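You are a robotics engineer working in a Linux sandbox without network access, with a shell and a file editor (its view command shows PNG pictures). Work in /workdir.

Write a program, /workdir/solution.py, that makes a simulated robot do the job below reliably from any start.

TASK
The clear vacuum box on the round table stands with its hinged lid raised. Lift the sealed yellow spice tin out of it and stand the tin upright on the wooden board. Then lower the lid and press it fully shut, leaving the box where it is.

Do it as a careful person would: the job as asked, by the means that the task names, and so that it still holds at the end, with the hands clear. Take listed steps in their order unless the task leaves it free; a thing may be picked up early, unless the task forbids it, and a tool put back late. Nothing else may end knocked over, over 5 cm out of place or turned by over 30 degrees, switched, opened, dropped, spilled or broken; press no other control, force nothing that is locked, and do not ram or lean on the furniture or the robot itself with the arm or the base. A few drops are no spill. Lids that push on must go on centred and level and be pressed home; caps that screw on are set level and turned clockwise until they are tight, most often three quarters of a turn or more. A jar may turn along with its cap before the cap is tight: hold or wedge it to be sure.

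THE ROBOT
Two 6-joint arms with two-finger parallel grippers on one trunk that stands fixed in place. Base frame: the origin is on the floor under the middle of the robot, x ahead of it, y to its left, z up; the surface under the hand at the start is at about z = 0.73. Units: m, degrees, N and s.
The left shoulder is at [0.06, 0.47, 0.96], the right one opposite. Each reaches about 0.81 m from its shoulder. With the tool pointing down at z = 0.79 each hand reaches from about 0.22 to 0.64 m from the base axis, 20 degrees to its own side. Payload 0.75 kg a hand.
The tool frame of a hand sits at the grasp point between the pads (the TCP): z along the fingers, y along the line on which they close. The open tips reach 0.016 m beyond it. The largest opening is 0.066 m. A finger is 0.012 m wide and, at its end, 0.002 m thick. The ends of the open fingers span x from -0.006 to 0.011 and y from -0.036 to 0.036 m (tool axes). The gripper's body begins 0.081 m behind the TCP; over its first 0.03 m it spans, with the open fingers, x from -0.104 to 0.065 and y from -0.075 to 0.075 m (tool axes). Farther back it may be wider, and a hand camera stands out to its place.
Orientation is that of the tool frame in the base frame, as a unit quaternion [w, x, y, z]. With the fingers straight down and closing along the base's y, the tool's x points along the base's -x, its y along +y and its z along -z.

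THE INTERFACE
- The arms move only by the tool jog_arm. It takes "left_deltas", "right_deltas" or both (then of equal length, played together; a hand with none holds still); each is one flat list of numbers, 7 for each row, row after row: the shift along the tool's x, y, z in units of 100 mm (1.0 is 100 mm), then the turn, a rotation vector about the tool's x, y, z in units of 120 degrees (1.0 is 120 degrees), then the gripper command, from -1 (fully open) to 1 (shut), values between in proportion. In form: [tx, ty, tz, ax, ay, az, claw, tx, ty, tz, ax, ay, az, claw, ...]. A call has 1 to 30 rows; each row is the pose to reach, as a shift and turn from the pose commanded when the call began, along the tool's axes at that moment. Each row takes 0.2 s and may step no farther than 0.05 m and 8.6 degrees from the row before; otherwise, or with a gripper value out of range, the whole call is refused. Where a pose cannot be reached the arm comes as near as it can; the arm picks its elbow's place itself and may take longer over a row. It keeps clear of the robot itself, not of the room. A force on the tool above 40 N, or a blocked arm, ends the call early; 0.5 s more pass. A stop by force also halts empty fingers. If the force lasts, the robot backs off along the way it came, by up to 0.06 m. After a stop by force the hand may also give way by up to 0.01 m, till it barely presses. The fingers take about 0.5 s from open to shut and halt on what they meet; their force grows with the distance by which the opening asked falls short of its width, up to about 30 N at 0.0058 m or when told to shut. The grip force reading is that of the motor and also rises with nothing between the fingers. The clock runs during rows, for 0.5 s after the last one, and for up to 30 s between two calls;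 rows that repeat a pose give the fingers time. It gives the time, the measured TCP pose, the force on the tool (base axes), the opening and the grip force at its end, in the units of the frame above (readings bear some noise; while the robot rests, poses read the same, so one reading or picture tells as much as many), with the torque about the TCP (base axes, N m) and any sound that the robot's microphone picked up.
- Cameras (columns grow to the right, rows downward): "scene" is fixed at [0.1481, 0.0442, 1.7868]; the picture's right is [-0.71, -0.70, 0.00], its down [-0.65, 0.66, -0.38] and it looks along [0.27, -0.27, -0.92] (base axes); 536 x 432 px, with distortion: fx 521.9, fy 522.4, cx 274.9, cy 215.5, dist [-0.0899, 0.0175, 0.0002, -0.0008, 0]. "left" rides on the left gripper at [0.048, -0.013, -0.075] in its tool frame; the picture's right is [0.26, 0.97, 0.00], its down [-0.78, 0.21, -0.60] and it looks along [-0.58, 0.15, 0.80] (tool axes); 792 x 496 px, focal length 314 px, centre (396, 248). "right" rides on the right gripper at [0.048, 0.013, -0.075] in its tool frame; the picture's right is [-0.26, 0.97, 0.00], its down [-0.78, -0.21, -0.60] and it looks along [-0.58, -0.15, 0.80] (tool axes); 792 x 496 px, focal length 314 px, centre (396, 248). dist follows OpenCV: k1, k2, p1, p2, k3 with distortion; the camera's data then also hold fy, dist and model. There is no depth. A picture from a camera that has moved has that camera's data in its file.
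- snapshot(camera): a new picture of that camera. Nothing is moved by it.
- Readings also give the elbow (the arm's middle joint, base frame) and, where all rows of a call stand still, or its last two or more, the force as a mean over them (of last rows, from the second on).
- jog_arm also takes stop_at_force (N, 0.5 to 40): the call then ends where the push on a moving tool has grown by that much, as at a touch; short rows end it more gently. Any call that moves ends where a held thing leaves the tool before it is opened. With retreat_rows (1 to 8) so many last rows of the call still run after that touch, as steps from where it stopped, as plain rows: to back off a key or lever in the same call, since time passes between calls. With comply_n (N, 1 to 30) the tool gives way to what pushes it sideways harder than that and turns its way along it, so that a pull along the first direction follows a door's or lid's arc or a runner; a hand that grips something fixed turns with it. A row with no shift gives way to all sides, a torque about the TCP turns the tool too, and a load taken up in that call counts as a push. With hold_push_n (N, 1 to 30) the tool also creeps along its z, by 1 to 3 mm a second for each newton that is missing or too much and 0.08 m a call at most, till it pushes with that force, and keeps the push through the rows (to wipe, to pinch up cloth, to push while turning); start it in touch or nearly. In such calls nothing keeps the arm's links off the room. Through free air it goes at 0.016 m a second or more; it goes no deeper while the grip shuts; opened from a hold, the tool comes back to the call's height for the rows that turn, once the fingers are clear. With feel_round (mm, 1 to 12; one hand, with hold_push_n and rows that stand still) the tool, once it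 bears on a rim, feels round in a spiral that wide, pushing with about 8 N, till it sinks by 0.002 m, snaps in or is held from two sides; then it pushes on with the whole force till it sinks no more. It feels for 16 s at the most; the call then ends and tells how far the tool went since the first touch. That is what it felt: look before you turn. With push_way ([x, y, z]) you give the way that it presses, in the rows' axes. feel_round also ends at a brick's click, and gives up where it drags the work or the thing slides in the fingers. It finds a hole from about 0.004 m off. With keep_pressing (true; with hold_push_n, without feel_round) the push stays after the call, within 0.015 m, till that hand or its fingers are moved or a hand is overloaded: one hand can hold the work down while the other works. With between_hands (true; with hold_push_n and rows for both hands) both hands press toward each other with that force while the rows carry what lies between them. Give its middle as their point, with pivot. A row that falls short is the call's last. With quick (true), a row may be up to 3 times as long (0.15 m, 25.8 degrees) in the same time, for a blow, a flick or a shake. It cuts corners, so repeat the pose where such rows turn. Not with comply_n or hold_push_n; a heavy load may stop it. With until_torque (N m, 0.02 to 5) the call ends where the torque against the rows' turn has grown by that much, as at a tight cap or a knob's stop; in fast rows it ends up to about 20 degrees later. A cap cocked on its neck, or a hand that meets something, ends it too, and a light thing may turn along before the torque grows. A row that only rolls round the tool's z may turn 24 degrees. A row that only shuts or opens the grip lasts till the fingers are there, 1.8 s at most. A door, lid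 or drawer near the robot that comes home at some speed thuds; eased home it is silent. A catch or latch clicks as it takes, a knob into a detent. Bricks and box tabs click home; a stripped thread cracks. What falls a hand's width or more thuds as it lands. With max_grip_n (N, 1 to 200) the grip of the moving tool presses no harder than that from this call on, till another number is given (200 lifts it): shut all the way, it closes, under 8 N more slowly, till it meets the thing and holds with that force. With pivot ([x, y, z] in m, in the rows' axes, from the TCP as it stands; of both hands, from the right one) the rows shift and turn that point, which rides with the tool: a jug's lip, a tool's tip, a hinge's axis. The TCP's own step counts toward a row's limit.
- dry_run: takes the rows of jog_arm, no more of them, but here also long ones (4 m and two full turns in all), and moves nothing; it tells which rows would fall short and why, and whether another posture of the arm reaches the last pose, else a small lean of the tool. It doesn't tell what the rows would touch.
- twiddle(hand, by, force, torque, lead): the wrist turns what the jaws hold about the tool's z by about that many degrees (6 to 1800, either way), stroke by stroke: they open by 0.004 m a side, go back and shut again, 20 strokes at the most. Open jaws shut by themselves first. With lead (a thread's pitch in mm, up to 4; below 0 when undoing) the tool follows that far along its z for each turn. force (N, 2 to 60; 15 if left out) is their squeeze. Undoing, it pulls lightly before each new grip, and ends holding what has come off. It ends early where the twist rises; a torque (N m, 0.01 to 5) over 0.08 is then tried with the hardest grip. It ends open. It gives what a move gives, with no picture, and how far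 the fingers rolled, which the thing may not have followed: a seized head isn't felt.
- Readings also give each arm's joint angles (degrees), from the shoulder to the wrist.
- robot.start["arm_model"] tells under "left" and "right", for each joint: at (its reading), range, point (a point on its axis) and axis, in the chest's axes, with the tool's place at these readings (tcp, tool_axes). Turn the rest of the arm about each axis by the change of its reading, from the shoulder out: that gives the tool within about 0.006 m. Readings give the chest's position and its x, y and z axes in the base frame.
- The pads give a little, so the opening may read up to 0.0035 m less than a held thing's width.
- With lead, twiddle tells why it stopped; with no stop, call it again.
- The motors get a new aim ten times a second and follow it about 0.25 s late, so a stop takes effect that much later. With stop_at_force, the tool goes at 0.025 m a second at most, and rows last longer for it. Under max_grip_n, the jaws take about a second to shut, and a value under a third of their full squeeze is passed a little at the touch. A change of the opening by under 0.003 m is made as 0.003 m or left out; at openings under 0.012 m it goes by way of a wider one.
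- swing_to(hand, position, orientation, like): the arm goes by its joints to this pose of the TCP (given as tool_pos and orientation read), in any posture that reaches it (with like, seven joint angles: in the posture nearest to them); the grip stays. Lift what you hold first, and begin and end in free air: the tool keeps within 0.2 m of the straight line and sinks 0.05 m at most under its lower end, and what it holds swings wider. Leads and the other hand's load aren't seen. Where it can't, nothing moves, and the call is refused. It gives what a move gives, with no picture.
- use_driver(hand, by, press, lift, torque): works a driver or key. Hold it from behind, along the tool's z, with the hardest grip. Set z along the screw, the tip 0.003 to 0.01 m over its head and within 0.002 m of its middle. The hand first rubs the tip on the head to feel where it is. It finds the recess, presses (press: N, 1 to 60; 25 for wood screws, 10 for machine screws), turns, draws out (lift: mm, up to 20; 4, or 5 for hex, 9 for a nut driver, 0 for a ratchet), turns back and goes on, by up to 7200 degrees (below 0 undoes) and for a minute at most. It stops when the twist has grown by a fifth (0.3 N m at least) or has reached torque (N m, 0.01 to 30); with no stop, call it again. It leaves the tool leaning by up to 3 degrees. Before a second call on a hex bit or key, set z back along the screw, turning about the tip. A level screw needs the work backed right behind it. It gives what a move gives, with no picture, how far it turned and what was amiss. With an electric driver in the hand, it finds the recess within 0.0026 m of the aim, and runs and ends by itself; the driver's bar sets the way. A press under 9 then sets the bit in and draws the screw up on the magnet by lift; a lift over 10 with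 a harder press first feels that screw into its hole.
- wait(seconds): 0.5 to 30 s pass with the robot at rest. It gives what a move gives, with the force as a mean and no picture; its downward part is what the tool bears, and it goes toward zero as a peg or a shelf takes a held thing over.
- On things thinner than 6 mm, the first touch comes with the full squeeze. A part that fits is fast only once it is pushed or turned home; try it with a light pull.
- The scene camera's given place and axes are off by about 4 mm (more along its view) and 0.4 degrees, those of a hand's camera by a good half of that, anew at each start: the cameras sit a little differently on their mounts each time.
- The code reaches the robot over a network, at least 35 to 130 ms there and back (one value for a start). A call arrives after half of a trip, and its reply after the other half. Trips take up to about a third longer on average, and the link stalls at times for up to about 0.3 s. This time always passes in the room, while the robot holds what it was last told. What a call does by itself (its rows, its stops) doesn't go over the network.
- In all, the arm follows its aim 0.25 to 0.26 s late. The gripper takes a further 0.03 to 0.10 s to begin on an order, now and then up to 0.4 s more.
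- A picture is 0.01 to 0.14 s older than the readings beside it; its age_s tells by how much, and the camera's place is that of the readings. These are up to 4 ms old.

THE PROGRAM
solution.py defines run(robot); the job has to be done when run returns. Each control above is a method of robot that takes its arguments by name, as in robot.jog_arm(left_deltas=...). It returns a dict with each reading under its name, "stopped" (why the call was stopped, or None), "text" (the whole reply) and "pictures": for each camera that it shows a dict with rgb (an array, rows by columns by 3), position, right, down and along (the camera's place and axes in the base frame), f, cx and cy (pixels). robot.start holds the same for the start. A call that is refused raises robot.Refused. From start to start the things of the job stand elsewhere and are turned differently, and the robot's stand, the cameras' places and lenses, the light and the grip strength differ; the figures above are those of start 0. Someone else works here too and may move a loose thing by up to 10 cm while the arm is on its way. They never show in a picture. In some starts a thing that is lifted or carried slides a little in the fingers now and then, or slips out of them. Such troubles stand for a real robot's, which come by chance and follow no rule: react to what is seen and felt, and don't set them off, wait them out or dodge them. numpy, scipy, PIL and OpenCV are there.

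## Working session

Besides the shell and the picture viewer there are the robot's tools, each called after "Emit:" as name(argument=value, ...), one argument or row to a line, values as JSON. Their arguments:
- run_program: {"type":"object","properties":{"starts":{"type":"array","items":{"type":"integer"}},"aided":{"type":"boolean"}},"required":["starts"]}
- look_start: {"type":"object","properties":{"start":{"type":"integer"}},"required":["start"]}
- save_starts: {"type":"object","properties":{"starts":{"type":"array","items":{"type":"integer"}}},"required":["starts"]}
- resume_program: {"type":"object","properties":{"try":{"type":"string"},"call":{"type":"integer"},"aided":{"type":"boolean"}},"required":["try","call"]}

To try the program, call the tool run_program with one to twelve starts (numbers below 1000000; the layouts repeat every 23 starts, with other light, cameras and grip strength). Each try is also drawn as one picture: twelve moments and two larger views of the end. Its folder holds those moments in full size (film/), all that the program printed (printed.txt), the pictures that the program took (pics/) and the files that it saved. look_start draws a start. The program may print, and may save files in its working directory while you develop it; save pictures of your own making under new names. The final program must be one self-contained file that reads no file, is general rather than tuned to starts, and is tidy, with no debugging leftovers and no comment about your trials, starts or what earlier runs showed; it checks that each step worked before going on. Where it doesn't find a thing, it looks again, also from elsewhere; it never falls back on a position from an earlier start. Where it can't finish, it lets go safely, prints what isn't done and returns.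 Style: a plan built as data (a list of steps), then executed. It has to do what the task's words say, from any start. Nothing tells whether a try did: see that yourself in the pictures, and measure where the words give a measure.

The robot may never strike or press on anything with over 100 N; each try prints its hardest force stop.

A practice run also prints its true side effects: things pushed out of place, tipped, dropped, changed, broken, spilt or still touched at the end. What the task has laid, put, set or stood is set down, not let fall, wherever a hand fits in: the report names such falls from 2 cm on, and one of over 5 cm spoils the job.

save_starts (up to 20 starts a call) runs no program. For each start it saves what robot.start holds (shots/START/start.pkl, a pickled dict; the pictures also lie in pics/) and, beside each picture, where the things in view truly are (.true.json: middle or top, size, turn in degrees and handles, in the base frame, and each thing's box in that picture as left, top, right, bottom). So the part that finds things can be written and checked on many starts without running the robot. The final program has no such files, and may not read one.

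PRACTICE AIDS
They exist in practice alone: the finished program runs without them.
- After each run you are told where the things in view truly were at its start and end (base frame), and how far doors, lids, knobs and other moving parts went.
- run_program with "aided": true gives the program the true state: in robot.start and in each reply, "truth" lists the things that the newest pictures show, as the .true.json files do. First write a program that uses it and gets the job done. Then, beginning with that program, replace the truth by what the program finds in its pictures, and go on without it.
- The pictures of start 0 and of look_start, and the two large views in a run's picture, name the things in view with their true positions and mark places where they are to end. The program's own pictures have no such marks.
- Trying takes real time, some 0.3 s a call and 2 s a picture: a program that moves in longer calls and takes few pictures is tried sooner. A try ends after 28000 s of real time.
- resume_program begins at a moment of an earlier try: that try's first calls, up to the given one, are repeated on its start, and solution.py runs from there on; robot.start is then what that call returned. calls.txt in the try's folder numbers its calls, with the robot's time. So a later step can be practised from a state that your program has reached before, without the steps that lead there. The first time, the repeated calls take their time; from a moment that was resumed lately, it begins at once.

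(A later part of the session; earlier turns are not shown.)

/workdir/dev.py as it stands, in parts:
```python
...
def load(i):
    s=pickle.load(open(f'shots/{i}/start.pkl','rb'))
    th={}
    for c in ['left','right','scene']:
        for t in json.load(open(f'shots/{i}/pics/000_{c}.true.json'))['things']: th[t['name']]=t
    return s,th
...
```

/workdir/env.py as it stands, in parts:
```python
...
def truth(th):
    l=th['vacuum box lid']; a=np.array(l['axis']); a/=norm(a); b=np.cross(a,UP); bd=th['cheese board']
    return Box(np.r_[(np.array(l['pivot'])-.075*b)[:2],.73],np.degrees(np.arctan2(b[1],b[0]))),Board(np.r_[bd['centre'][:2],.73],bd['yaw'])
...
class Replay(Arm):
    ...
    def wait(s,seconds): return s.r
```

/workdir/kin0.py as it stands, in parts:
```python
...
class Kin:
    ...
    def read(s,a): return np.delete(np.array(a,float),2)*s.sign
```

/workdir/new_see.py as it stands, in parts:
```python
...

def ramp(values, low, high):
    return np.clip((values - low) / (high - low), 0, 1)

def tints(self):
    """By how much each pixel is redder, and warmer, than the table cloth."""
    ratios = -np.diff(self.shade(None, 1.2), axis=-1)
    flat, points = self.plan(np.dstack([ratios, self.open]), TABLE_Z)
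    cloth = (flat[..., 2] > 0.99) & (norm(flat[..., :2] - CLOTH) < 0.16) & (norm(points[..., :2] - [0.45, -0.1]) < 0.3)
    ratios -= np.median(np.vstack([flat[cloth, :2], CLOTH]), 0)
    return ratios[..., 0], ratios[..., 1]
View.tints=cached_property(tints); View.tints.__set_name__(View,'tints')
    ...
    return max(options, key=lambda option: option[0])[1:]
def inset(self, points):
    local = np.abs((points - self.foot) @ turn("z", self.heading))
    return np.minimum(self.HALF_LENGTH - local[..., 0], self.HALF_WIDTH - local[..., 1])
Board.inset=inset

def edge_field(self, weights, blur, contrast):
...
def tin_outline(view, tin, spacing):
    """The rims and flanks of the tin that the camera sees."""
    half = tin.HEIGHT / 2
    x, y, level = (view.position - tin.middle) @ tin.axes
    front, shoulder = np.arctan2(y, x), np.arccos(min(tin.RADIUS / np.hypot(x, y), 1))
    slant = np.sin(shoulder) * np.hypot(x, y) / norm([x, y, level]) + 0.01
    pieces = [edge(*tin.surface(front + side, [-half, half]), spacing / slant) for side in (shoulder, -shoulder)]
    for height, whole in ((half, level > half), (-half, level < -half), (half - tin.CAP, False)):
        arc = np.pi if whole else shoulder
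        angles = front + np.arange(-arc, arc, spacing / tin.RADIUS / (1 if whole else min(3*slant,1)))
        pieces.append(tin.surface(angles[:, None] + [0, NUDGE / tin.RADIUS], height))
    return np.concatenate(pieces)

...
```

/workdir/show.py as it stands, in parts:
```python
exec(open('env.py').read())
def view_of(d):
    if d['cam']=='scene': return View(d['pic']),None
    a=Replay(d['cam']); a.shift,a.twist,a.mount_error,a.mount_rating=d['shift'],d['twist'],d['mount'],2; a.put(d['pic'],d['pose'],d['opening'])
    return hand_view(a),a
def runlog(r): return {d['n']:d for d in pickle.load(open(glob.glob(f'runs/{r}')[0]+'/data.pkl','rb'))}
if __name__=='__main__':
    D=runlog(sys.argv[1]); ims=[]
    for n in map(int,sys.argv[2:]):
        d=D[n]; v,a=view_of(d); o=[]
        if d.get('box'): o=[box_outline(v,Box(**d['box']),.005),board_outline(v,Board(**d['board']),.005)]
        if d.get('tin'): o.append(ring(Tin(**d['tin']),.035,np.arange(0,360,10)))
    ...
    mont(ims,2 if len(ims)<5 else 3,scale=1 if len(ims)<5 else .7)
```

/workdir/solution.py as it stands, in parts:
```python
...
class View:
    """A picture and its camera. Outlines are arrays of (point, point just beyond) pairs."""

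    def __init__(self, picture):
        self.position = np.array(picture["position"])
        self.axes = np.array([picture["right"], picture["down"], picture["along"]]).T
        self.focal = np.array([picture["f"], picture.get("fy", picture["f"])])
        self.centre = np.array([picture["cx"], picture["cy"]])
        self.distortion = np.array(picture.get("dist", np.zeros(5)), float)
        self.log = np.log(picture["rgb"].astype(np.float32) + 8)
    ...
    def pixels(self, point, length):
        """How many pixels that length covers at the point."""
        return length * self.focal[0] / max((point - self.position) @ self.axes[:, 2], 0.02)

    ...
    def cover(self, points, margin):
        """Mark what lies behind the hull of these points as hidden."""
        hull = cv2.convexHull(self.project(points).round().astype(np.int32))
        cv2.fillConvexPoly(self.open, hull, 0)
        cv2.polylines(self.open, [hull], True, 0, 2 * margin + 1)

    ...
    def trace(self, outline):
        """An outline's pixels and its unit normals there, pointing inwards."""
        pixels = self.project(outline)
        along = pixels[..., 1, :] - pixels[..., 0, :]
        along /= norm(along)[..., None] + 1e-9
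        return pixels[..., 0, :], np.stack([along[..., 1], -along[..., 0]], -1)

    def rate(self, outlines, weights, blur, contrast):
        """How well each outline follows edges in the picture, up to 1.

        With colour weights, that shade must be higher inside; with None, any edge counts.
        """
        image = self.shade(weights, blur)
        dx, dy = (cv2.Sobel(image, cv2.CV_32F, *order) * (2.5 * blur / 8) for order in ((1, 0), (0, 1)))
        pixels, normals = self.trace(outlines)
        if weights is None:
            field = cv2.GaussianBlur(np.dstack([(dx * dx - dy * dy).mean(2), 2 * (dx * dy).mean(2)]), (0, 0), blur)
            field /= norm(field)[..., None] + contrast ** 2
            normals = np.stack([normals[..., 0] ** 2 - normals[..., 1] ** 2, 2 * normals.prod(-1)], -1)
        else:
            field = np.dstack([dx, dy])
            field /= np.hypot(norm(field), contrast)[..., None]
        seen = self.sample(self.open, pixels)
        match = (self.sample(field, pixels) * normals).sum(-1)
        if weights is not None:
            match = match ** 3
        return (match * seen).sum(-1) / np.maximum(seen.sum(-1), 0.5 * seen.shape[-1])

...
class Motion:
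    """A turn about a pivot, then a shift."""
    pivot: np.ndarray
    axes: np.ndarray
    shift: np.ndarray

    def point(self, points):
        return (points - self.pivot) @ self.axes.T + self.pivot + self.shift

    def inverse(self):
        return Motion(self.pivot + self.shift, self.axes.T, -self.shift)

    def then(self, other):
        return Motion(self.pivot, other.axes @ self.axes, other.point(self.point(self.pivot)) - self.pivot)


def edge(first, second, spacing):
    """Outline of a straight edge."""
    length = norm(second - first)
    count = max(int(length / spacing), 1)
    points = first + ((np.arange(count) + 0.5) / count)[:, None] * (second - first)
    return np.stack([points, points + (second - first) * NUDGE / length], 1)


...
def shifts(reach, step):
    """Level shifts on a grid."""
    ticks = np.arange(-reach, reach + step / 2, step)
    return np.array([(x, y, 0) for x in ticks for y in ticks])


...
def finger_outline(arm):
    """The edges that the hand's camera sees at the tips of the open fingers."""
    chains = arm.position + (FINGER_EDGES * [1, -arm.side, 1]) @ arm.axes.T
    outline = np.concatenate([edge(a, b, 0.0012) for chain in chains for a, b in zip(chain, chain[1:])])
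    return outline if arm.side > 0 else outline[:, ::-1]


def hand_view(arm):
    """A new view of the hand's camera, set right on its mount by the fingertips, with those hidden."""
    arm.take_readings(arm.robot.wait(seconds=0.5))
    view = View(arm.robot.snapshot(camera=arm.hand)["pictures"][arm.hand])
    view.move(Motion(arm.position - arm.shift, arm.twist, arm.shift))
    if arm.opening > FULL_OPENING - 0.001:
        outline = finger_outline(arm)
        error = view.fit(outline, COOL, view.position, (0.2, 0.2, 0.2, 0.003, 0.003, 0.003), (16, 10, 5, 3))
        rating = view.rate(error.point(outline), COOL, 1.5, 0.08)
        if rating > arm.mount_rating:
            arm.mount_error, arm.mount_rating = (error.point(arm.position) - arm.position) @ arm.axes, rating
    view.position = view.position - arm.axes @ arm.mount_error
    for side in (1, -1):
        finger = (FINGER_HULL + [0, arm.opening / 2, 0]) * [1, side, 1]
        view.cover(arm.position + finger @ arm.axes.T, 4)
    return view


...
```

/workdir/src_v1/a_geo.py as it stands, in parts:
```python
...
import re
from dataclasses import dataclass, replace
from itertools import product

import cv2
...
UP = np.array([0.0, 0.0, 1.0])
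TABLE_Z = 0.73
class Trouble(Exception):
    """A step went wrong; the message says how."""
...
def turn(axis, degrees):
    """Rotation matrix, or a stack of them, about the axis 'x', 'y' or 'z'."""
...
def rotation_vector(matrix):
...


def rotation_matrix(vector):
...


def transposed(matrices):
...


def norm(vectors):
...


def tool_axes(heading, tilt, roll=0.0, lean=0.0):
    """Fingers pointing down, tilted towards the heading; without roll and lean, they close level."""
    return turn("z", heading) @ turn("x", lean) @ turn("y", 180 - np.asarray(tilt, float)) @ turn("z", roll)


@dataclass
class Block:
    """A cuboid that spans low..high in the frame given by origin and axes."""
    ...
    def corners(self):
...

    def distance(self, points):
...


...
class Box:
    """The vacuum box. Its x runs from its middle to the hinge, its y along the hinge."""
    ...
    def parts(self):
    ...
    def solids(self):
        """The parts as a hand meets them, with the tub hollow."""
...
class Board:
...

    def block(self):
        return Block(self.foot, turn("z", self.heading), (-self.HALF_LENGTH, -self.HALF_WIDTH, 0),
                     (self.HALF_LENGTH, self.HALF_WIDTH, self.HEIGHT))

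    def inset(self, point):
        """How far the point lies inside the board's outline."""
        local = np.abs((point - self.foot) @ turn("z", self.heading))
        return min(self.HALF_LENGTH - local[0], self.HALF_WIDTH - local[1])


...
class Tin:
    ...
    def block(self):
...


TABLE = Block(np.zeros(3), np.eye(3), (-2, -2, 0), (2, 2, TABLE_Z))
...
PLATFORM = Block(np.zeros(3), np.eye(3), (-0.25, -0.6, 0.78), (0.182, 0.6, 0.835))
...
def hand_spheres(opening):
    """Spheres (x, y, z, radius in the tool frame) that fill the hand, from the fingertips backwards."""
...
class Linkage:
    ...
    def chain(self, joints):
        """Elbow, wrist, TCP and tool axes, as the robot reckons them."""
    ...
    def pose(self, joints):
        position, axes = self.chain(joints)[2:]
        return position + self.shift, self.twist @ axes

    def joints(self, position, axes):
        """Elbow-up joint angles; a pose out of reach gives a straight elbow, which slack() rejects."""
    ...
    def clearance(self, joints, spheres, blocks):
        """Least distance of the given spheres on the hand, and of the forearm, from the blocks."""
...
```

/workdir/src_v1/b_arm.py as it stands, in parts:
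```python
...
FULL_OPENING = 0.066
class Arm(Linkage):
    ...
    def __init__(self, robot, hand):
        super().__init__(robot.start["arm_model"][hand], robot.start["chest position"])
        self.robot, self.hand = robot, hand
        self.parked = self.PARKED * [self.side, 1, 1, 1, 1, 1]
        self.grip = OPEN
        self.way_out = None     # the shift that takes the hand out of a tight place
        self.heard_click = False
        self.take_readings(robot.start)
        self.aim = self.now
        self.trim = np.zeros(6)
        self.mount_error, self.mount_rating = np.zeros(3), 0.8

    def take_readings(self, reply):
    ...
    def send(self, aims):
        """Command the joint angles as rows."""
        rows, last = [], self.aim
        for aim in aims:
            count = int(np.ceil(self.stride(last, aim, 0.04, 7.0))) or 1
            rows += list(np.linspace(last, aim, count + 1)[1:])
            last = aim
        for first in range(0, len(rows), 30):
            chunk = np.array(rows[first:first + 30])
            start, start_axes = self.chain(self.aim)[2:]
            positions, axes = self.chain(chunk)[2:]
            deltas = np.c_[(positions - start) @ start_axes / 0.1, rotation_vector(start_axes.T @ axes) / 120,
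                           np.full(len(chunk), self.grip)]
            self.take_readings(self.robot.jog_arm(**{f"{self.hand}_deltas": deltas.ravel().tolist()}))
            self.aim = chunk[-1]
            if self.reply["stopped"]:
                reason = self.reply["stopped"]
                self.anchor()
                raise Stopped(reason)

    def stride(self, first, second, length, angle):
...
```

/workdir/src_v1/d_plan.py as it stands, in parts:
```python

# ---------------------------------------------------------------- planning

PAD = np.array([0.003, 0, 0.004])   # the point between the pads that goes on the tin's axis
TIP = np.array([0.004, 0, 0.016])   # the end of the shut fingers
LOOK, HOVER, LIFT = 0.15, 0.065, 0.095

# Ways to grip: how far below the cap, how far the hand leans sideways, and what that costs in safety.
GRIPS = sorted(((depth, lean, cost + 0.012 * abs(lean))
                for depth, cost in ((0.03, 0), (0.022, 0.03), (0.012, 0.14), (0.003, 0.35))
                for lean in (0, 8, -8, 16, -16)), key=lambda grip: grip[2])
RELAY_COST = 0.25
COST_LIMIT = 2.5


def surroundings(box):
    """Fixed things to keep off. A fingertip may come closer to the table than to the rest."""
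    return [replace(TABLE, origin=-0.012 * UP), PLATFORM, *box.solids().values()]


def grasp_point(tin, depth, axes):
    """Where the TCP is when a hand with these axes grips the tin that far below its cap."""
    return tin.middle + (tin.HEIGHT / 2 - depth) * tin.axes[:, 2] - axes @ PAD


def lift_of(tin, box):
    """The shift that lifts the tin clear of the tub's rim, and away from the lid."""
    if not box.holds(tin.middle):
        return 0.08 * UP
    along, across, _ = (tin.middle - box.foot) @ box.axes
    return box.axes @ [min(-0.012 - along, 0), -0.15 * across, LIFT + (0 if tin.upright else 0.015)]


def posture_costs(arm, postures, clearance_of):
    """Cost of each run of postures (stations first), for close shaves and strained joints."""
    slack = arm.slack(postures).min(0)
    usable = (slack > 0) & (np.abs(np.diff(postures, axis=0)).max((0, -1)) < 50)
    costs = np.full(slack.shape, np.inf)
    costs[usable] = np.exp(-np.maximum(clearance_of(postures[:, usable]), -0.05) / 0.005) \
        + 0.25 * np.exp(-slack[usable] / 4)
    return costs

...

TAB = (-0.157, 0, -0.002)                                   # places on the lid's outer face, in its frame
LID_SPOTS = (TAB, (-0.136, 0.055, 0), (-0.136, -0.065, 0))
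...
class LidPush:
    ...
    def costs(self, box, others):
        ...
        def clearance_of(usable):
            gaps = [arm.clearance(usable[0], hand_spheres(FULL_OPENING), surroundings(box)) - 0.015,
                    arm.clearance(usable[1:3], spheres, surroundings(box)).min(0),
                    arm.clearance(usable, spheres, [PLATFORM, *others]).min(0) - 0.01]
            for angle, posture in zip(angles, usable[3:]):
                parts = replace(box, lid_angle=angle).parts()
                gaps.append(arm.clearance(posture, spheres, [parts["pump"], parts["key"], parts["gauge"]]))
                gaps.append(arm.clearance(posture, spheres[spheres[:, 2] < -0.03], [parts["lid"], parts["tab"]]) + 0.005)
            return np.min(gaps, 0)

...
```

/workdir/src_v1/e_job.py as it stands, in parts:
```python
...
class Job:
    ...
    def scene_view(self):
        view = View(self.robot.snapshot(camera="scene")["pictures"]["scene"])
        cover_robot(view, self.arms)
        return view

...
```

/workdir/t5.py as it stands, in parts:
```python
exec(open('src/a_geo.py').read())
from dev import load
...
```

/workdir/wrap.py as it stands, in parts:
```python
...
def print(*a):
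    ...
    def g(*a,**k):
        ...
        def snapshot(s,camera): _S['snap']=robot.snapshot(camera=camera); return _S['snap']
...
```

```bash
cd /workdir && python3 - <<'E'
s=open('src/a_geo.py').read()
s=s.replace("from dataclasses import dataclass, replace\n","from dataclasses import dataclass, replace\nfrom functools import cached_property\n")
s=s.replace('''def tool_axes(''','''def ramp(values, low, high):
    return np.clip((values - low) / (high - low), 0, 1)


def swing(first, second):
    """The least rotation that takes one direction into the other."""
    return Rotation.align_vectors([second], [first])[0].as_matrix()


def tool_axes(''')
s=s.replace('''    def inset(self, point):
        """How far the point lies inside the board's outline."""
        local = np.abs((point - self.foot) @ turn("z", self.heading))
        return min(self.HALF_LENGTH - local[0], self.HALF_WIDTH - local[1])
''','''    def inset(self, points):
        """How far the points lie inside the board's outline."""
        local = np.abs((points - self.foot) @ turn("z", self.heading))
        return np.minimum(self.HALF_LENGTH - local[..., 0], self.HALF_WIDTH - local[..., 1])
''')
a=s.index('@dataclass\nclass Tin:'); b=s.index('    def block(self):\n        half = np.array([self.RADIUS')
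s=s[:a]+'''@dataclass(eq=False)
class Tin:
    """The spice tin; the z of its axes runs from its foot to its cap."""
    middle: np.ndarray
    axes: np.ndarray

    RADIUS, HEIGHT, CAP = 0.026, 0.07, 0.012

    @classmethod
    def resting(cls, spot, heading=0.0, tilt=0.0):
        """The tin on a level surface over that spot, its cap tilted towards the heading."""
        axes = turn("z", heading) @ turn("y", tilt)
        return cls(spot + (cls.RADIUS * abs(axes[2, 0]) + cls.HEIGHT / 2 * abs(axes[2, 2])) * UP, axes)

    @property
    def axis(self):
        return self.axes[:, 2]

    @property
    def tilt(self):
        return np.degrees(np.arccos(np.clip(self.axis[2], -1, 1)))

    def points(self, angle, height, radius=RADIUS):
        """Points at these angles (radians) round the axis and heights over the middle."""
        angle, height, radius = np.broadcast_arrays(angle, height, radius)
        return self.middle + np.stack([radius * np.cos(angle), radius * np.sin(angle), height], -1) @ self.axes.T

    def rims(self, inset=0.0):
        """Points round both ends, that far inside the tin."""
        ends = (self.HEIGHT / 2 - inset) * np.array([[-1], [1]])
        return self.points(np.arange(10) * np.pi / 5, ends, self.RADIUS - inset).reshape(-1, 3)

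'''+s[b:]
open('src/a_geo.py','w').write(s)

s=open('src/b_arm.py').read()
s=s.replace('''        self.heard_click = False
        self.take''','''        self.shunned = []       # postures in which something went wrong
        self.heard_click = False
        self.take''')
s=s.replace('''                reason = self.reply["stopped"]
''','''                reason = self.reply["stopped"]
                if "force" in reason:
                    self.shunned.append(self.now)
''')
open('src/b_arm.py','w').write(s)
E
cat > src/c_see.py <<'E'


# ---------------------------------------------------------------- pictures

# Colours are taken as logarithms of ratios, which do not depend on how bright the light is.
CLOTH = np.array([0.38, 0.25])              # the table cloth's red over green, and green over blue, roughly
PALE, COOL = (-1, 1, 0), (-1.3, 0, 0.6)     # weights on red, green and blue that mark the box, and the fingers
NUDGE = 0.001                               # a second point this far along an edge gives the edge's direction


@dataclass
class Motion:
    """A turn about a pivot, then a shift."""
    pivot: np.ndarray
    axes: np.ndarray
    shift: np.ndarray

    @classmethod
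    def of(cls, pivot, amounts):
        """From a rotation vector and a shift, six numbers in all."""
        return cls(pivot, rotation_matrix(amounts[:3]), amounts[3:])

    @property
    def amounts(self):
        return np.r_[rotation_vector(self.axes), self.shift]

    def point(self, points):
        return (points - self.pivot) @ self.axes.T + self.pivot + self.shift

    def inverse(self):
        return Motion(self.pivot + self.shift, self.axes.T, -self.shift)


class View:
    """A picture and its camera. Outlines are arrays of (point, point just beyond) pairs."""

    def __init__(self, picture):
        self.position = np.array(picture["position"])
        self.axes = np.array([picture["right"], picture["down"], picture["along"]]).T
        self.focal = np.array([picture["f"], picture.get("fy", picture["f"])])
        self.centre = np.array([picture["cx"], picture["cy"]])
        self.distortion = np.array(picture.get("dist", np.zeros(5)), float)
        self.log = np.log(picture["rgb"].astype(np.float32) + 8)
        self.open = np.ones(self.log.shape[:2], np.float32)     # 0 where the view is blocked
        self.shades, self.fields = {}, {}

    def move(self, motion):
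        self.position, self.axes = motion.point(self.position), motion.axes @ self.axes

    def project(self, points):
        local = (points - self.position) @ self.axes
        depth = np.maximum(local[..., 2], 0.005)
        x, y = local[..., 0] / depth, local[..., 1] / depth
        k1, k2, p1, p2, k3 = self.distortion
        r2 = np.minimum(x * x + y * y, 2)
        gain = 1 + r2 * (k1 + r2 * (k2 + r2 * k3))
        return np.stack([x * gain + 2 * p1 * x * y + p2 * (r2 + 2 * x * x),
                         y * gain + 2 * p2 * x * y + p1 * (r2 + 2 * y * y)], -1) * self.focal + self.centre

    def pixels(self, point, length):
        """How many pixels that length covers at the point."""
        return length * self.focal[0] / max((point - self.position) @ self.axes[:, 2], 0.02)

    @staticmethod
    def sample(image, pixels):
        flat = pixels.reshape(-1, pixels.shape[-2], 2).astype(np.float32)
        return cv2.remap(image, flat, None, cv2.INTER_LINEAR).reshape(pixels.shape[:-1] + image.shape[2:])

    def flatten(self, image, height, cell=0.005):
        """The image laid out on a level plane in front of the robot, and the points of that plane."""
        x, y = np.meshgrid(np.arange(0.1, 0.95, cell), np.arange(-0.7, 0.7, cell))
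        points = np.stack([x, y, np.full_like(x, height)], -1)
        return self.sample(image, self.project(points)), points

    def cover(self, points, margin):
        """Mark what lies behind the hull of these points as hidden."""
        hull = cv2.convexHull(self.project(points).round().astype(np.int32))
        cv2.fillConvexPoly(self.open, hull, 0)
        cv2.polylines(self.open, [hull], True, 0, 2 * margin + 1)

    def shade(self, weights, blur):
        """The picture's colours mixed with these weights; with None, all three."""
        if (weights, blur) not in self.shades:
            image = self.log if weights is None else self.log @ np.float32(weights)
            self.shades[weights, blur] = cv2.GaussianBlur(image, (0, 0), blur)
        return self.shades[weights, blur]

    @cached_property
    def tints(self):
        """By how much each pixel is redder, warmer and lighter than the table cloth."""
        red, green, blue = np.moveaxis(self.shade(None, 1.2), -1, 0)
        image = np.dstack([red - green, green - blue, green])
        flat, points = self.flatten(np.dstack([image, self.open]), TABLE_Z)
        near = norm(points[..., :2] - [0.45, -0.1]) < 0.3
        cloth = flat[near & (flat[..., 3] > 0.99) & (norm(flat[..., :2] - CLOTH) < 0.16), :3]
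        usual = np.median(cloth, 0) if len(cloth) > 50 else np.r_[CLOTH, np.median(green)]
        return np.moveaxis(image - np.float32(usual), -1, 0)

    @cached_property
    def yellow(self):
        red, warm, _ = self.tints
        return ramp(warm - np.clip(0.33 + 1.1 * red, 0.05, 0.42), 0, 0.15) * ramp(red, -0.45, -0.37)

    def edges(self, weights, blur, contrast):
        """The way the shade rises at each pixel; with None for weights, the doubled angle of any edge."""
        key = weights, blur, contrast
        if key not in self.fields:
            dx, dy = (cv2.Sobel(self.shade(weights, blur), cv2.CV_32F, *order) * (2.5 * blur / 8)
                      for order in ((1, 0), (0, 1)))
            if weights is None:
                field = np.dstack([(dx * dx - dy * dy).mean(2), 2 * (dx * dy).mean(2)])
                field = cv2.GaussianBlur(field, (0, 0), blur)
                self.fields[key] = field / (norm(field)[..., None] + contrast ** 2)
            else:
                self.fields[key] = np.dstack([dx, dy]) / np.sqrt(dx * dx + dy * dy + contrast ** 2)[..., None]
        return self.fields[key]

    def trace(self, outline):
        """An outline's pixels and its unit normals there, pointing inwards."""
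        pixels = self.project(outline)
        along = pixels[..., 1, :] - pixels[..., 0, :]
        along /= norm(along)[..., None] + 1e-9
        return pixels[..., 0, :], np.stack([along[..., 1], -along[..., 0]], -1)

    def rate(self, outlines, weights, blur, contrast=0.08):
        """How well each outline follows edges in the picture, up to 1.

        With colour weights, that shade must be higher inside; with None, any edge counts.
        """
        pixels, normals = self.trace(outlines)
        field, seen = self.sample(self.edges(weights, blur, contrast), pixels), self.sample(self.open, pixels)
        x, y = normals[..., 0], normals[..., 1]
        if weights is None:
            match = field[..., 0] * (x * x - y * y) + field[..., 1] * 2 * x * y
        else:
            match = (field[..., 0] * x + field[..., 1] * y) ** 3
        return (match * seen).sum(-1) / np.maximum(seen.sum(-1), 0.5 * seen.shape[-1])

    def fit(self, outline, weights, pivot, doubt, spans, start=(0,) * 6):
        """The rigid motion about the pivot that lays the outline on the edges within each span of pixels.

        `doubt` gives the expected size of the three turns and three shifts; 0 holds one fixed.
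        """
        x = np.array(start, float)
        for span in spans:
            image = self.shade(weights, max(0.8, round(span / 6, 1)))
            pixels, normals = self.trace(Motion.of(pivot, x * doubt).point(outline))
            offsets = np.linspace(-span, span, 41)
            probes = pixels[:, None] + offsets[:, None] * normals[:, None]
            rise = np.gradient(self.sample(image, probes), axis=1)
            rise = norm(rise) if weights is None else np.maximum(rise, 0)
            rise = rise * (1 - 0.5 * (offsets / span) ** 2)
            peak = rise.argmax(1)
            strength = rise.max(1) * (self.sample(self.open, probes).min(1) > 0.99) * (peak % 40 > 0)
            if np.count_nonzero(strength) < 12:
                break
            trust = np.sqrt(np.minimum(strength / np.median(strength[strength > 0]), 1))
            found = probes[np.arange(len(peak)), peak]

            def misses(x):
                miss = ((self.project(Motion.of(pivot, x * doubt).point(outline[:, 0])) - found) * normals).sum(-1)
                return np.r_[trust * np.arcsinh(miss / (0.2 * span)) * 0.7, x]

            x = least_squares(misses, x, loss="soft_l1", max_nfev=12).x
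        return Motion.of(pivot, x * doubt)

    def blobs(self, image, height, size, count):
        """Spots on the table over which the image has, at that height, its strongest patches of that size."""
        flat, points = self.flatten(image * self.open, TABLE_Z + height)
        sigma = size / 0.005 / 3
        response = cv2.GaussianBlur(flat, (0, 0), sigma) - 0.7 * cv2.GaussianBlur(flat, (0, 0), 2.5 * sigma)
        peaks = (response == cv2.dilate(response, np.ones((int(2 * sigma) + 1,) * 2))) & (response > 0.02)
        return points[peaks][np.argsort(-response[peaks])[:count]] - height * UP


def edge(first, second, spacing):
    """Outline of a straight edge."""
    length = norm(second - first)
    count = max(int(length / spacing), 1)
    points = first + ((np.arange(count) + 0.5) / count)[:, None] * (second - first)
    return np.stack([points, points + (second - first) * NUDGE / length], 1)


def shifts(reach, step):
    """Level shifts on a grid."""
    ticks = np.arange(-reach, reach + step / 2, step)
    return np.array([(x, y, 0) for x in ticks for y in ticks])


def best(rated, count=None):
    """Of tuples that begin with a rating, the best one, or a list of so many."""
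    ranked = sorted(rated, key=lambda entry: -entry[0])
    return ranked[:count] if count else (ranked or [(0, None)])[0]


# ---------------------------------------------------------------- the cameras

# In the tool frame: the hull of a finger from its pad outwards, and the open tips as the left camera sees them.
FINGER_HULL = np.array([(0.01, 0, 0.017), (-0.001, -0.001, 0.017), (0.022, 0.026, -0.04), (0.028, 0, -0.045),
                        (-0.017, 0, -0.045), (-0.017, 0.028, -0.045), (-0.02, 0.005, -0.075), (0.015, 0.03, -0.065)])
FINGER_EDGES = np.array([
    [(0.0139, -0.0469, -0.01), (0.0092, -0.0331, 0.016), (0, -0.0325, 0.016), (-0.0054, -0.0335, -0.018)],
    [(-0.0091, 0.0335, -0.0151), (-0.0007, 0.0328, 0.016), (0.0084, 0.0336, 0.016), (0.0122, 0.0464, -0.007)]])


def scene_view(robot, arms):
    """A new view of the scene camera, with the arms and their platform hidden."""
    view = View(robot.snapshot(camera="scene")["pictures"]["scene"])
    view.cover(PLATFORM.corners(), 3)
    cube = np.array(list(product((-1, 1), repeat=3))) * 0.85
    for arm in arms:
        elbow, wrist, position, axes = arm.chain(arm.now)
        for ends in ((arm.shoulder, elbow), (elbow, wrist), (wrist, position - 0.1 * axes[:, 2])):
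            view.cover((np.array(ends)[:, None] + 0.04 * cube).reshape(-1, 3), 2)
        for *centre, radius in hand_spheres(arm.opening):
            view.cover(position + axes @ centre + (radius + 0.012) * cube, 2)
    return view


def finger_outline(arm):
    """The edges that the hand's camera sees at the tips of the open fingers."""
    chains = arm.position + (FINGER_EDGES * [1, -arm.side, 1]) @ arm.axes.T
    outline = np.concatenate([edge(a, b, 0.0012) for chain in chains for a, b in zip(chain, chain[1:])])
    return outline if arm.side > 0 else outline[:, ::-1]


def hand_view(arm):
    """A new view of the hand's camera, set right on its mount by the fingertips, with those hidden."""
    arm.take_readings(arm.robot.wait(seconds=0.5))
    view = View(arm.robot.snapshot(camera=arm.hand)["pictures"][arm.hand])
    view.move(Motion(arm.position - arm.shift, arm.twist, arm.shift))
    if arm.opening > FULL_OPENING - 0.001:
        outline = finger_outline(arm)
        error = view.fit(outline, COOL, view.position, (0.2, 0.2, 0.2, 0.003, 0.003, 0.003), (16, 10, 5, 3))
        rating = view.rate(error.point(outline), COOL, 1.5)
        if rating > arm.mount_rating:
            arm.mount_error, arm.mount_rating = (error.point(arm.position) - arm.position) @ arm.axes, rating
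    view.position = view.position - arm.axes @ arm.mount_error
    for side in (1, -1):
        finger = (FINGER_HULL + [0, arm.opening / 2, 0]) * [1, side, 1]
        view.cover(arm.position + finger @ arm.axes.T, 4)
    view.cover(PLATFORM.corners(), 3) if False else None
    return view


# ---------------------------------------------------------------- finding the box

POSE_DOUBT = np.array([3, 3, 3, 0.009, 0.009, 0.005])   # how far a hand may be turned and shifted against the box


def box_outline(view, box, spacing, rounding=0.002):
    """Outline of the box's large parts taken together, as the camera sees them."""
    cores = [replace(part, low=np.add(part.low, rounding), high=np.subtract(part.high, rounding)).corners()
             for name, part in box.parts().items() if name not in ("pump", "key")]
    rings = [core[cv2.convexHull(view.project(core).astype(np.float32), clockwise=True, returnPoints=False)[:, 0]]
             for core in cores]
    pieces = []
    for ring in (ring for ring in rings if len(ring) > 2):
        outline = np.concatenate([edge(a, b, spacing) for a, b in zip(ring, np.roll(ring, -1, 0))])
        outward = np.cross(outline[:, 0] - view.position, outline[:, 1] - outline[:, 0])
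        outline += (rounding * outward / norm(outward)[:, None])[:, None]
        free = (outline[:, 0] - view.position) @ view.axes[:, 2] > 0.04
        for other in rings:
            if other is not ring:
                polygon = view.project(other).astype(np.float32)
                near = -view.pixels(outline[0, 0], 2 * rounding)
                free &= [cv2.pointPolygonTest(polygon, pixel, True) < near for pixel in view.project(outline[:, 0])]
        pieces.append(outline[free])
    return np.concatenate(pieces)


def find_box(view, lid_angles):
    """The box, anywhere on the table and with its lid at one of these angles, and its rating."""
    red, _, light = view.tints
    grid, rough, fine = shifts(0.072, 0.012), [], []
    for spot in view.blobs(ramp(-red, 0, 0.3) * (light > -0.05), 0.08, 0.18, 3):
        blur = round(view.pixels(spot, 0.006), 1)
        for heading, angle in product(range(-180, 180, 12), lid_angles):
            ratings = view.rate(box_outline(view, Box(spot, heading, angle), 0.02) + grid[:, None, None], PALE, blur)
            rough.append((ratings.max(), Box(spot + grid[ratings.argmax()], heading, angle), blur))
    for _, box, blur in best(rough, 5 * len(lid_angles)):
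        for span in (3.3 * blur, 1.3 * blur):
            motion = view.fit(box_outline(view, box, 0.008), PALE, box.foot, (0, 0, 10, 0.02, 0.02, 0),
                              (span, 0.7 * span))
            box = replace(box, foot=motion.point(box.foot), heading=box.heading + motion.amounts[2])
        fine.append((view.rate(box_outline(view, box, 0.008), PALE, blur / 2), box))
    return best(fine)


def register(view, box, pivot, doubt):
    """How well the box fits the view, and the motion of the camera that this takes."""
    def rate(outlines, blur):
        return (view.rate(outlines, PALE, blur) + view.rate(outlines, None, blur)) / 2

    draws = np.random.default_rng(0).normal(size=(5000, 6))
    turns, moves = rotation_matrix((draws * doubt)[:, :3]), (draws * doubt)[:, None, None, 3:]
    outlines = (box_outline(view, box, 0.008) - pivot) @ transposed(turns)[:, None] + pivot + moves
    rough = rate(outlines, 4) - 0.003 * norm(draws) ** 2
    outline, fine = box_outline(view, box, 0.003), []
    for draw in draws[np.argsort(-rough)[:6]]:
        motion = view.fit(outline, PALE, pivot, doubt, (14, 10, 7, 4), draw)
        fine.append((rate(motion.point(outline), 2) - 0.002 * norm(motion.amounts / doubt) ** 2, motion.inverse()))
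    return best(fine)


def read_lid(view, box, pivot):
    """The lid's angle; other angles than the expected one are tried only if that fits poorly."""
    def rated(angles):
        return [(register(view, replace(box, lid_angle=angle), pivot, POSE_DOUBT)[0], angle) for angle in angles]

    ratings = rated([box.lid_angle])
    if ratings[0][0] < 0.72:
        ratings += rated(range(0, 91, 15))
        ratings += rated(np.clip(best(ratings)[1] + np.array([-5, 5]), 0, 90))
    return best(ratings)[1]


# ---------------------------------------------------------------- finding the board

def find_board(view, expected=None, cell=0.003):
    """The share of the board that is seen as wood, and the board; what is hidden is taken to lie as expected."""
    red, warm, _ = view.tints
    shown = view.open * (1 - view.yellow)
    wood = shown * ramp(warm, 0.06, 0.17) * ramp(red, -0.12, -0.04)
    flat, points = view.flatten(np.dstack([wood, shown]), TABLE_Z + Board.HEIGHT, cell)
    ticks = np.arange(-42, 43) * cell
    offsets = np.stack(np.broadcast_arrays(ticks, ticks[:, None], 0), -1)
    first, surprise = 0, 0
    if expected:
        first, surprise = expected.heading, 0.8 * norm(points[..., :2] - expected.foot[:2])
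    options = []
    for angle in np.arange(-90, 90, 3.0):
        inset = Board(np.zeros(3), first + angle).inset(offsets)
        inside, around = ramp(inset, -cell / 2, cell / 2), (inset < -0.008) & (inset > -0.025)
        shares = cv2.filter2D(flat[..., 0], -1, 2 * inside - around) - cv2.filter2D(flat[..., 1], -1, inside)
        shares /= inside.sum()
        merits = shares - surprise - (0.001 * abs(angle) if expected else 0)
        peak = np.unravel_index(merits.argmax(), merits.shape)
        options.append((merits[peak], shares[peak], Board(points[peak] - Board.HEIGHT * UP, first + angle)))
    return best(options)[1:]


# ---------------------------------------------------------------- finding the tin

# How the tin can come to rest other than standing: heading, tilt, and how much more evidence that needs.
FALLEN = [(0, 180, 0.1)] + [(heading, tilt, odds) for tilt, odds in ((90, 0.03), (55, 0.12), (125, 0.12))
                            for heading in range(0, 360, 15)]
SUPPORT_Z = TABLE_Z + 0.006     # within a few millimetres of the table, the tub's floor and the board


def tin_outline(view, tin, spacing):
    """The rims and flanks of the tin that the camera sees."""
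    half = tin.HEIGHT / 2
    x, y, level = (view.position - tin.middle) @ tin.axes
    front, shoulder = np.arctan2(y, x), np.arccos(min(tin.RADIUS / np.hypot(x, y), 1))
    slant = np.sin(shoulder) * np.hypot(x, y) / norm([x, y, level]) + 0.01
    pieces = [edge(*tin.points(front + side, [-half, half]), spacing / slant) for side in (shoulder, -shoulder)]
    for height, whole in ((half, level > half), (-half, level < -half), (half - tin.CAP, False)):
        arc, density = (np.pi, 1) if whole else (shoulder, min(3 * slant, 1))
        angles = front + np.arange(-arc, arc, spacing / tin.RADIUS / density)
        pieces.append(tin.points(angles[:, None] + [0, NUDGE / tin.RADIUS], height))
    return np.concatenate(pieces)


def tin_paint(view, tin):
    """Visible points on the tin, their shares of its picture, and their paint: 1 yellow, 0 label, -1 cap."""
    angle, height = np.meshgrid(np.arange(14) * np.pi / 7, np.arange(-0.03, 0.035, 0.01))
    points, normals = tin.points(angle, height), tin.points(angle, 0, 1) - tin.middle
    paint = np.broadcast_to(np.array([1, 0, 0, 0, 1, 1, -1])[:, None], angle.shape)
    for end in (1, -1):
        points = np.r_[points, tin.points(angle[:2], end * tin.HEIGHT / 2, [[0.012], [0.021]])]
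        normals = np.r_[normals, np.broadcast_to(0.65 * end * tin.axis, (2, 14, 3))]
        paint = np.r_[paint, np.full((2, 14), -end)]
    sight = view.position - points
    shares = (normals * sight).sum(-1) / norm(sight) / 30
    return points[shares > 0], shares[shares > 0], paint[shares > 0]


def slide_tin(view, tin, grid, spacing, softness):
    """Rating and tin at the shift of the grid where its edges and its paint fit the view best."""
    blur = max(round(view.pixels(tin.middle, softness), 1), 0.8)
    ratings = view.rate(tin_outline(view, tin, spacing) + grid[:, None, None], None, blur, 0.03)
    points, shares, paint = tin_paint(view, tin)
    pixels = view.project(points + grid[:, None])
    fits = view.sample(view.yellow, pixels) * np.where(paint < 0, -1, 1) - 0.25 * (paint > 0)
    ratings += (view.sample(view.open, pixels) * fits) @ shares
    return ratings.max(), replace(tin, middle=tin.middle + grid[ratings.argmax()])


def follow_tin(view, tin, reach):
    """The tin, within that reach of where it was and turned little, and its rating."""
    grid = np.concatenate([shifts(reach, 0.002) + height * UP for height in (-0.008, -0.004, 0, 0.004, 0.008)])
    _, tin = slide_tin(view, tin, grid, 0.007, 0.0011)
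    unit, turns = max(view.pixels(tin.middle, 0.0011), 0.8), 3 if tin.tilt < 1 else 8
    for spans in ((5 * unit, 4 * unit), (3 * unit, 1.5 * unit + 1)):
        motion = view.fit(tin_outline(view, tin, 0.002), None, tin.middle, (turns,) * 3 + (0.004,) * 3, spans)
        tin = Tin(motion.point(tin.middle), motion.axes @ tin.axes)
    rating, _ = slide_tin(view, tin, np.zeros((1, 3)), 0.003, 0.00055)
    return rating, tin if tin.tilt > 8 else Tin(tin.middle + 0.025 * (tin.axis - UP), np.eye(3))


def find_tin(view, spot, reach):
    """The tin, standing or fallen within reach of that spot, and its rating."""
    def guess(heading, tilt, odds):
        tin = Tin.resting(np.r_[spot[:2], SUPPORT_Z], heading, tilt)
        rating, tin = slide_tin(view, tin, shifts(reach, 0.005 if tilt % 180 else 0.0025), 0.007, 0.0014)
        return rating - odds, tin, odds

    options = []
    for _, tin, odds in [guess(0, 0, 0), *best([guess(*attitude) for attitude in FALLEN], 4)]:
        rating, tin = follow_tin(view, tin, 0.006)
        options.append((rating - odds, tin))
    return best(options)


def search_tin(view, box, last):
    """The tin, in the tub or wherever there is yellow, and its rating, which falls with the way from its last place."""
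    patches = view.blobs(view.yellow * ramp(view.tints[1], 0.3, 0.5), 0.03, 0.05, 3)
    finds = [find_tin(view, box.foot, 0.06)] + [find_tin(view, spot, 0.04) for spot in patches]
    return best((rating - 0.5 * max(norm((tin.middle - last)[:2]) - 0.15, 0), tin) for rating, tin in finds)
E
sed -i '/view.cover(PLATFORM.corners(), 3) if False/d' src/c_see.py
python3 - <<'E'
s=open('/workdir/src/d_plan.py').read()
rest=s[s.index('TAB = (-0.157'):]
head='''

# ---------------------------------------------------------------- planning

PAD = np.array([0.003, 0, 0.004])   # the point between the pads that goes on the tin's axis
TIP = np.array([0.004, 0, 0.016])   # the end of the shut fingers
LOOK, HOVER, LIFT = 0.15, 0.065, 0.095
RELAY_COST, COST_LIMIT = 0.25, 2.5


def posture_costs(arm, postures, clearance_of):
    """Cost of each run of postures (stations first): close shaves, strained joints, and earlier mishaps."""
    slack = arm.slack(postures).min(0)
    usable = (slack > 0) & (np.abs(np.diff(postures, axis=0)).max((0, -1)) < 50)
    postures = postures[:, usable]
    stretch = np.exp((arm.LOW[2] - postures[..., 2].min(0)) / 10)
    mishaps = sum(np.exp(-(norm(postures - posture).min(0) / 20) ** 2) for posture in arm.shunned)
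    costs = np.full(slack.shape, np.inf)
    costs[usable] = np.exp(-np.maximum(clearance_of(postures), -0.05) / 0.005) \\
        + 0.25 * np.exp(-slack[usable] / 4) + 0.3 * stretch + 0.3 * mishaps
    return costs


@dataclass(frozen=True)
class Grip:
    """Where the pads go on the tin, and what that costs in safety."""
    depth: float    # below the cap
    short: float    # short of the tin's axis, along the fingers
    lean: float     # sideways, against the tin's axis
    cost: float

    def point(self, tin, axes):
        """Where the TCP is when a hand with these axes has the tin in this grip."""
        return tin.middle + (tin.HEIGHT / 2 - self.depth) * tin.axis - axes @ (PAD + [0, 0, self.short])


def grips_for(tin):
    """The grips that suit the tin as it rests, the safest first."""
    if tin.tilt < 30:
        grips = [Grip(depth, 0, lean, cost + 0.012 * abs(lean)) for lean in (0, 8, -8, 16, -16)
                 for depth, cost in ((0.03, 0), (0.022, 0.03), (0.012, 0.14), (0.003, 0.35))]
    else:
        grips = [Grip(depth, short, 0, cost + extra) for short, extra in ((0.002, 0), (0.009, 0.12), (0.015, 0.4))
                 for depth, cost in ((0.03, 0), (0.04, 0.03), (0.02, 0.05), (0.05, 0.1), (0.012, 0.2), (0.058, 0.25))]
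    return sorted(grips, key=lambda grip: grip.cost)


@dataclass
class Transfer:
    """One arm takes the tin from `start`, with that grip and those tool axes, and leaves it as `goal`."""
    arm: Arm
    grip: Grip
    axes: np.ndarray
    start: Tin
    goal: Tin
    cost: float


class TinPlanner:
    """Finds ways to take and leave the tin. A hold is the tool's axes in the tin's frame."""
    TILT, ROLL, SPIN = np.meshgrid(np.arange(0, 181, 4), [0, 180], np.arange(0, 360, 5), indexing="ij")

    def __init__(self, arms, box, board):
        self.arms, self.box, self.board = arms, box, board
        self.blocks = [TABLE, PLATFORM, board.block(), *box.solids().values()]
        self.tables = {}

    def lift_of(self, tin):
        """The shift that lifts the tin clear of the tub's rim, and away from the lid."""
        if not self.box.holds(tin.middle):
            return 0.08 * UP
        along, across, _ = (tin.middle - self.box.foot) @ self.box.axes
        return self.box.axes @ [min(-0.012 - along, 0), -0.15 * across, LIFT]

    def hold_costs(self, arm, grip, tin, holds):
        """Cost of taking or leaving the tin with each of the holds."""
        axes = tin.axes @ holds
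        from_above = axes[..., 2, 2] < -0.3
        axes = axes[from_above]
        point, back = grip.point(tin, axes), -axes[..., 2]
        stations = (point + LOOK * back, point + HOVER * back, point, point + self.lift_of(tin))
        postures = np.array([arm.joints(station, axes) for station in stations])
        margins = np.array([[0.012], [0.003], [0], [0.003]])
        near = [block for block in self.blocks if block.distance(tin.middle) < 0.35]
        costs = np.full(from_above.shape, np.inf)
        costs[from_above] = 0.0001 * np.abs(postures[2, :, 3:]).sum(-1) + 0.12 * (1 - back[:, 2]) + posture_costs(
            arm, postures, lambda usable: (arm.clearance(usable, hand_spheres(FULL_OPENING), near) - margins).min(0))
        return costs

    def table(self, arm, grip, tin):
        """The costs of all holds, by tilt, roll and spin."""
        if (arm, grip, tin) not in self.tables:
            holds = tool_axes(self.SPIN, self.TILT, self.ROLL, grip.lean)
            self.tables[arm, grip, tin] = self.hold_costs(arm, grip, tin, holds)
        return self.tables[arm, grip, tin]

    def transfer(self, tin, grips, goals, limit):
        """The cheapest transfer of the tin to one of the (goal, extra cost) pairs, or None."""
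        cheapest = None
        for grip, arm, (goal, extra) in product(grips, self.arms, goals):
            if grip.cost + extra >= limit or norm(goal.middle - arm.shoulder) > 0.81:
                continue
            costs = self.table(arm, grip, tin) + grip.cost + extra
            if costs.min() < limit:
                costs = costs + self.table(arm, grip, goal).min(-1, keepdims=True)
            if costs.min() < limit:
                limit, index = costs.min(), costs.argmin()
                hold = tool_axes(self.SPIN.flat[index], self.TILT.flat[index], self.ROLL.flat[index], grip.lean)
                cheapest = Transfer(arm, grip, tin.axes @ hold, tin, goal, limit)
        return cheapest

    def board_goals(self):
        """Places for the tin on the board, with extra costs; the middle is best."""
        along = turn("z", self.board.heading)[:, 0]
        return [(Tin.resting(self.board.foot + Board.HEIGHT * UP + offset * along), 3 * abs(offset))
                for offset in (0, 0.035, -0.035)]

    def transfers(self, tin, spots):
        """Stand the tin on the board: in one go or, if that is safer, by way of one of these free spots."""
        goals = self.board_goals()
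        direct = self.transfer(tin, grips_for(tin), goals, COST_LIMIT)
        chosen, limit = ([direct], direct.cost) if direct else (None, COST_LIMIT)
        attitudes = [(0, 0)] + [(heading, 90) for heading in range(0, 360, 45) if tin.tilt > 30]
        for spot, attitude in product(spots, attitudes):
            if limit < RELAY_COST + 0.1:
                break
            stopover = Tin.resting(spot, *attitude)
            second = self.transfer(stopover, grips_for(stopover)[:1], goals, min(limit - RELAY_COST, 0.6))
            first = second and self.transfer(tin, grips_for(tin), [(stopover, 0)], limit - RELAY_COST - second.cost)
            if first:
                chosen, limit = [first, second], first.cost + second.cost + RELAY_COST - 0.05
        if chosen is None:
            raise Trouble("no arm can get a safe grip on the tin")
        return chosen

    def put(self, arm, grip, hold, goal):
        """Cost and tool axes of the best way to leave the held tin as the goal."""
        holds = turn("z", np.arange(0, 360, 3)) @ hold
        travel = norm(rotation_vector(goal.axes @ holds @ arm.axes.T))
        costs = self.hold_costs(arm, grip, goal, holds) + 0.0005 * travel
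        return costs.min(), goal.axes @ holds[costs.argmin()]


'''
rest=rest.replace('''            gaps = [arm.clearance(usable[0], hand_spheres(FULL_OPENING), surroundings(box)) - 0.015,
                    arm.clearance(usable[1:3], spheres, surroundings(box)).min(0),''','''            gaps = [arm.clearance(usable[0], hand_spheres(FULL_OPENING), box.parts().values()) - 0.015,
                    arm.clearance(usable[1:3], spheres, box.parts().values()).min(0),''')
open('/workdir/src/d_plan.py','w').write(head+rest)
E
cat > t29.py <<'E'
exec(open('show.py').read().split("if __name__")[0])
# table circle per layout
for i in range(23):
    s,th=load(i); B,Bd=truth(th); v=View(s['pictures']['scene']); v.cover(PLATFORM.corners(),3)
    a=np.radians(np.arange(0,360,4))[:,None]+[0,.002]; bst=(0,)
    for R in np.arange(.36,.5,.01):
        o=np.stack([R*np.cos(a),R*np.sin(a),a*0],-1)+[.55,-.15,.73]; g=shifts(.2,.008); r=v.rate(o+g[:,None,None],None,1.5,.03)
        if r.max()>bst[0]: bst=(r.max(),R,g[r.argmax()][:2]+[.55,-.15])
    print(i,f'{bst[0]:.2f} R {bst[1]:.2f}',bst[2].round(3),'box',B.foot[:2].round(3),round(B.heading),'rel',(bst[2]-B.foot[:2]).round(2),'board',Bd.foot[:2].round(2),f'{bst[1]-norm(Bd.foot[:2]-bst[2]):.2f}')
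E
python3 t29.py
```

```text
0 0.52 R 0.50 [ 0.638 -0.254] box [ 0.573 -0.078] -45 rel [ 0.07 -0.18] board [ 0.37 -0.38] 0.20
1 0.60 R 0.50 [ 0.614 -0.214] box [0.443 0.052] -45 rel [ 0.17 -0.27] board [ 0.34 -0.24] 0.23
2 0.78 R 0.50 [ 0.63  -0.222] box [0.439 0.056] -45 rel [ 0.19 -0.28] board [ 0.28 -0.22] 0.15
3 0.68 R 0.50 [ 0.63  -0.158] box [0.545 0.021] -45 rel [ 0.09 -0.18] board [ 0.26 -0.12] 0.13
4 0.72 R 0.50 [ 0.638 -0.23 ] box [ 0.53  -0.035] -45 rel [ 0.11 -0.2 ] board [ 0.36 -0.34] 0.20
5 0.66 R 0.50 [ 0.638 -0.15 ] box [0.511 0.054] -45 rel [ 0.13 -0.2 ] board [ 0.3 -0.2] 0.15
6 0.66 R 0.45 [ 0.662 -0.19 ] box [0.457 0.038] -45 rel [ 0.21 -0.23] board [ 0.39 -0.22] 0.17
7 0.57 R 0.50 [ 0.67  -0.254] box [ 0.45  -0.016] -45 rel [ 0.22 -0.24] board [ 0.32 -0.27] 0.15
8 0.29 R 0.50 [0.75 0.05] box [0.436 0.3  ] 0 rel [ 0.31 -0.25] board [ 0.38 -0.04] 0.12
9 0.60 R 0.50 [ 0.71 -0.23] box [0.467 0.098] -45 rel [ 0.24 -0.33] board [ 0.3  -0.17] 0.08
10 0.80 R 0.50 [ 0.654 -0.198] box [ 0.569 -0.003] -45 rel [ 0.09 -0.2 ] board [ 0.31 -0.16] 0.16
11 0.82 R 0.50 [ 0.702 -0.23 ] box [0.47  0.096] -45 rel [ 0.23 -0.33] board [ 0.29 -0.16] 0.08
12 0.53 R 0.50 [ 0.694 -0.27 ] box [ 0.559 -0.064] -45 rel [ 0.14 -0.21] board [ 0.26 -0.21] 0.07
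13 0.58 R 0.50 [ 0.718 -0.15 ] box [0.506 0.131] -45 rel [ 0.21 -0.28] board [ 0.3  -0.05] 0.07
14 0.78 R 0.50 [ 0.63  -0.222] box [ 0.53  -0.035] -45 rel [ 0.1  -0.19] board [ 0.31 -0.29] 0.17
15 0.55 R 0.50 [ 0.67  -0.182] box [0.554 0.012] -45 rel [ 0.12 -0.19] board [ 0.37 -0.24] 0.19
16 0.88 R 0.50 [ 0.67 -0.19] box [0.42  0.146] -45 rel [ 0.25 -0.34] board [ 0.32 -0.09] 0.13
17 0.74 R 0.50 [ 0.638 -0.158] box [0.556 0.01 ] -45 rel [ 0.08 -0.17] board [ 0.4  -0.24] 0.25
18 0.48 R 0.50 [ 0.702 -0.238] box [0.422 0.073] -45 rel [ 0.28 -0.31] board [ 0.26 -0.22] 0.05
19 0.78 R 0.50 [ 0.694 -0.214] box [0.523 0.043] -45 rel [ 0.17 -0.26] board [ 0.31 -0.22] 0.12
20 0.27 R 0.36 [ 0.502 -0.158] box [0.406 0.3  ] 0 rel [ 0.1  -0.46] board [ 0.39 -0.06] 0.21
21 0.45 R 0.50 [ 0.582 -0.262] box [ 0.49  -0.066] -45 rel [ 0.09 -0.2 ] board [ 0.37 -0.29] 0.29
22 0.63 R 0.50 [ 0.638 -0.222] box [ 0.574 -0.079] -45 rel [ 0.06 -0.14] board [ 0.42 -0.34] 0.25
```

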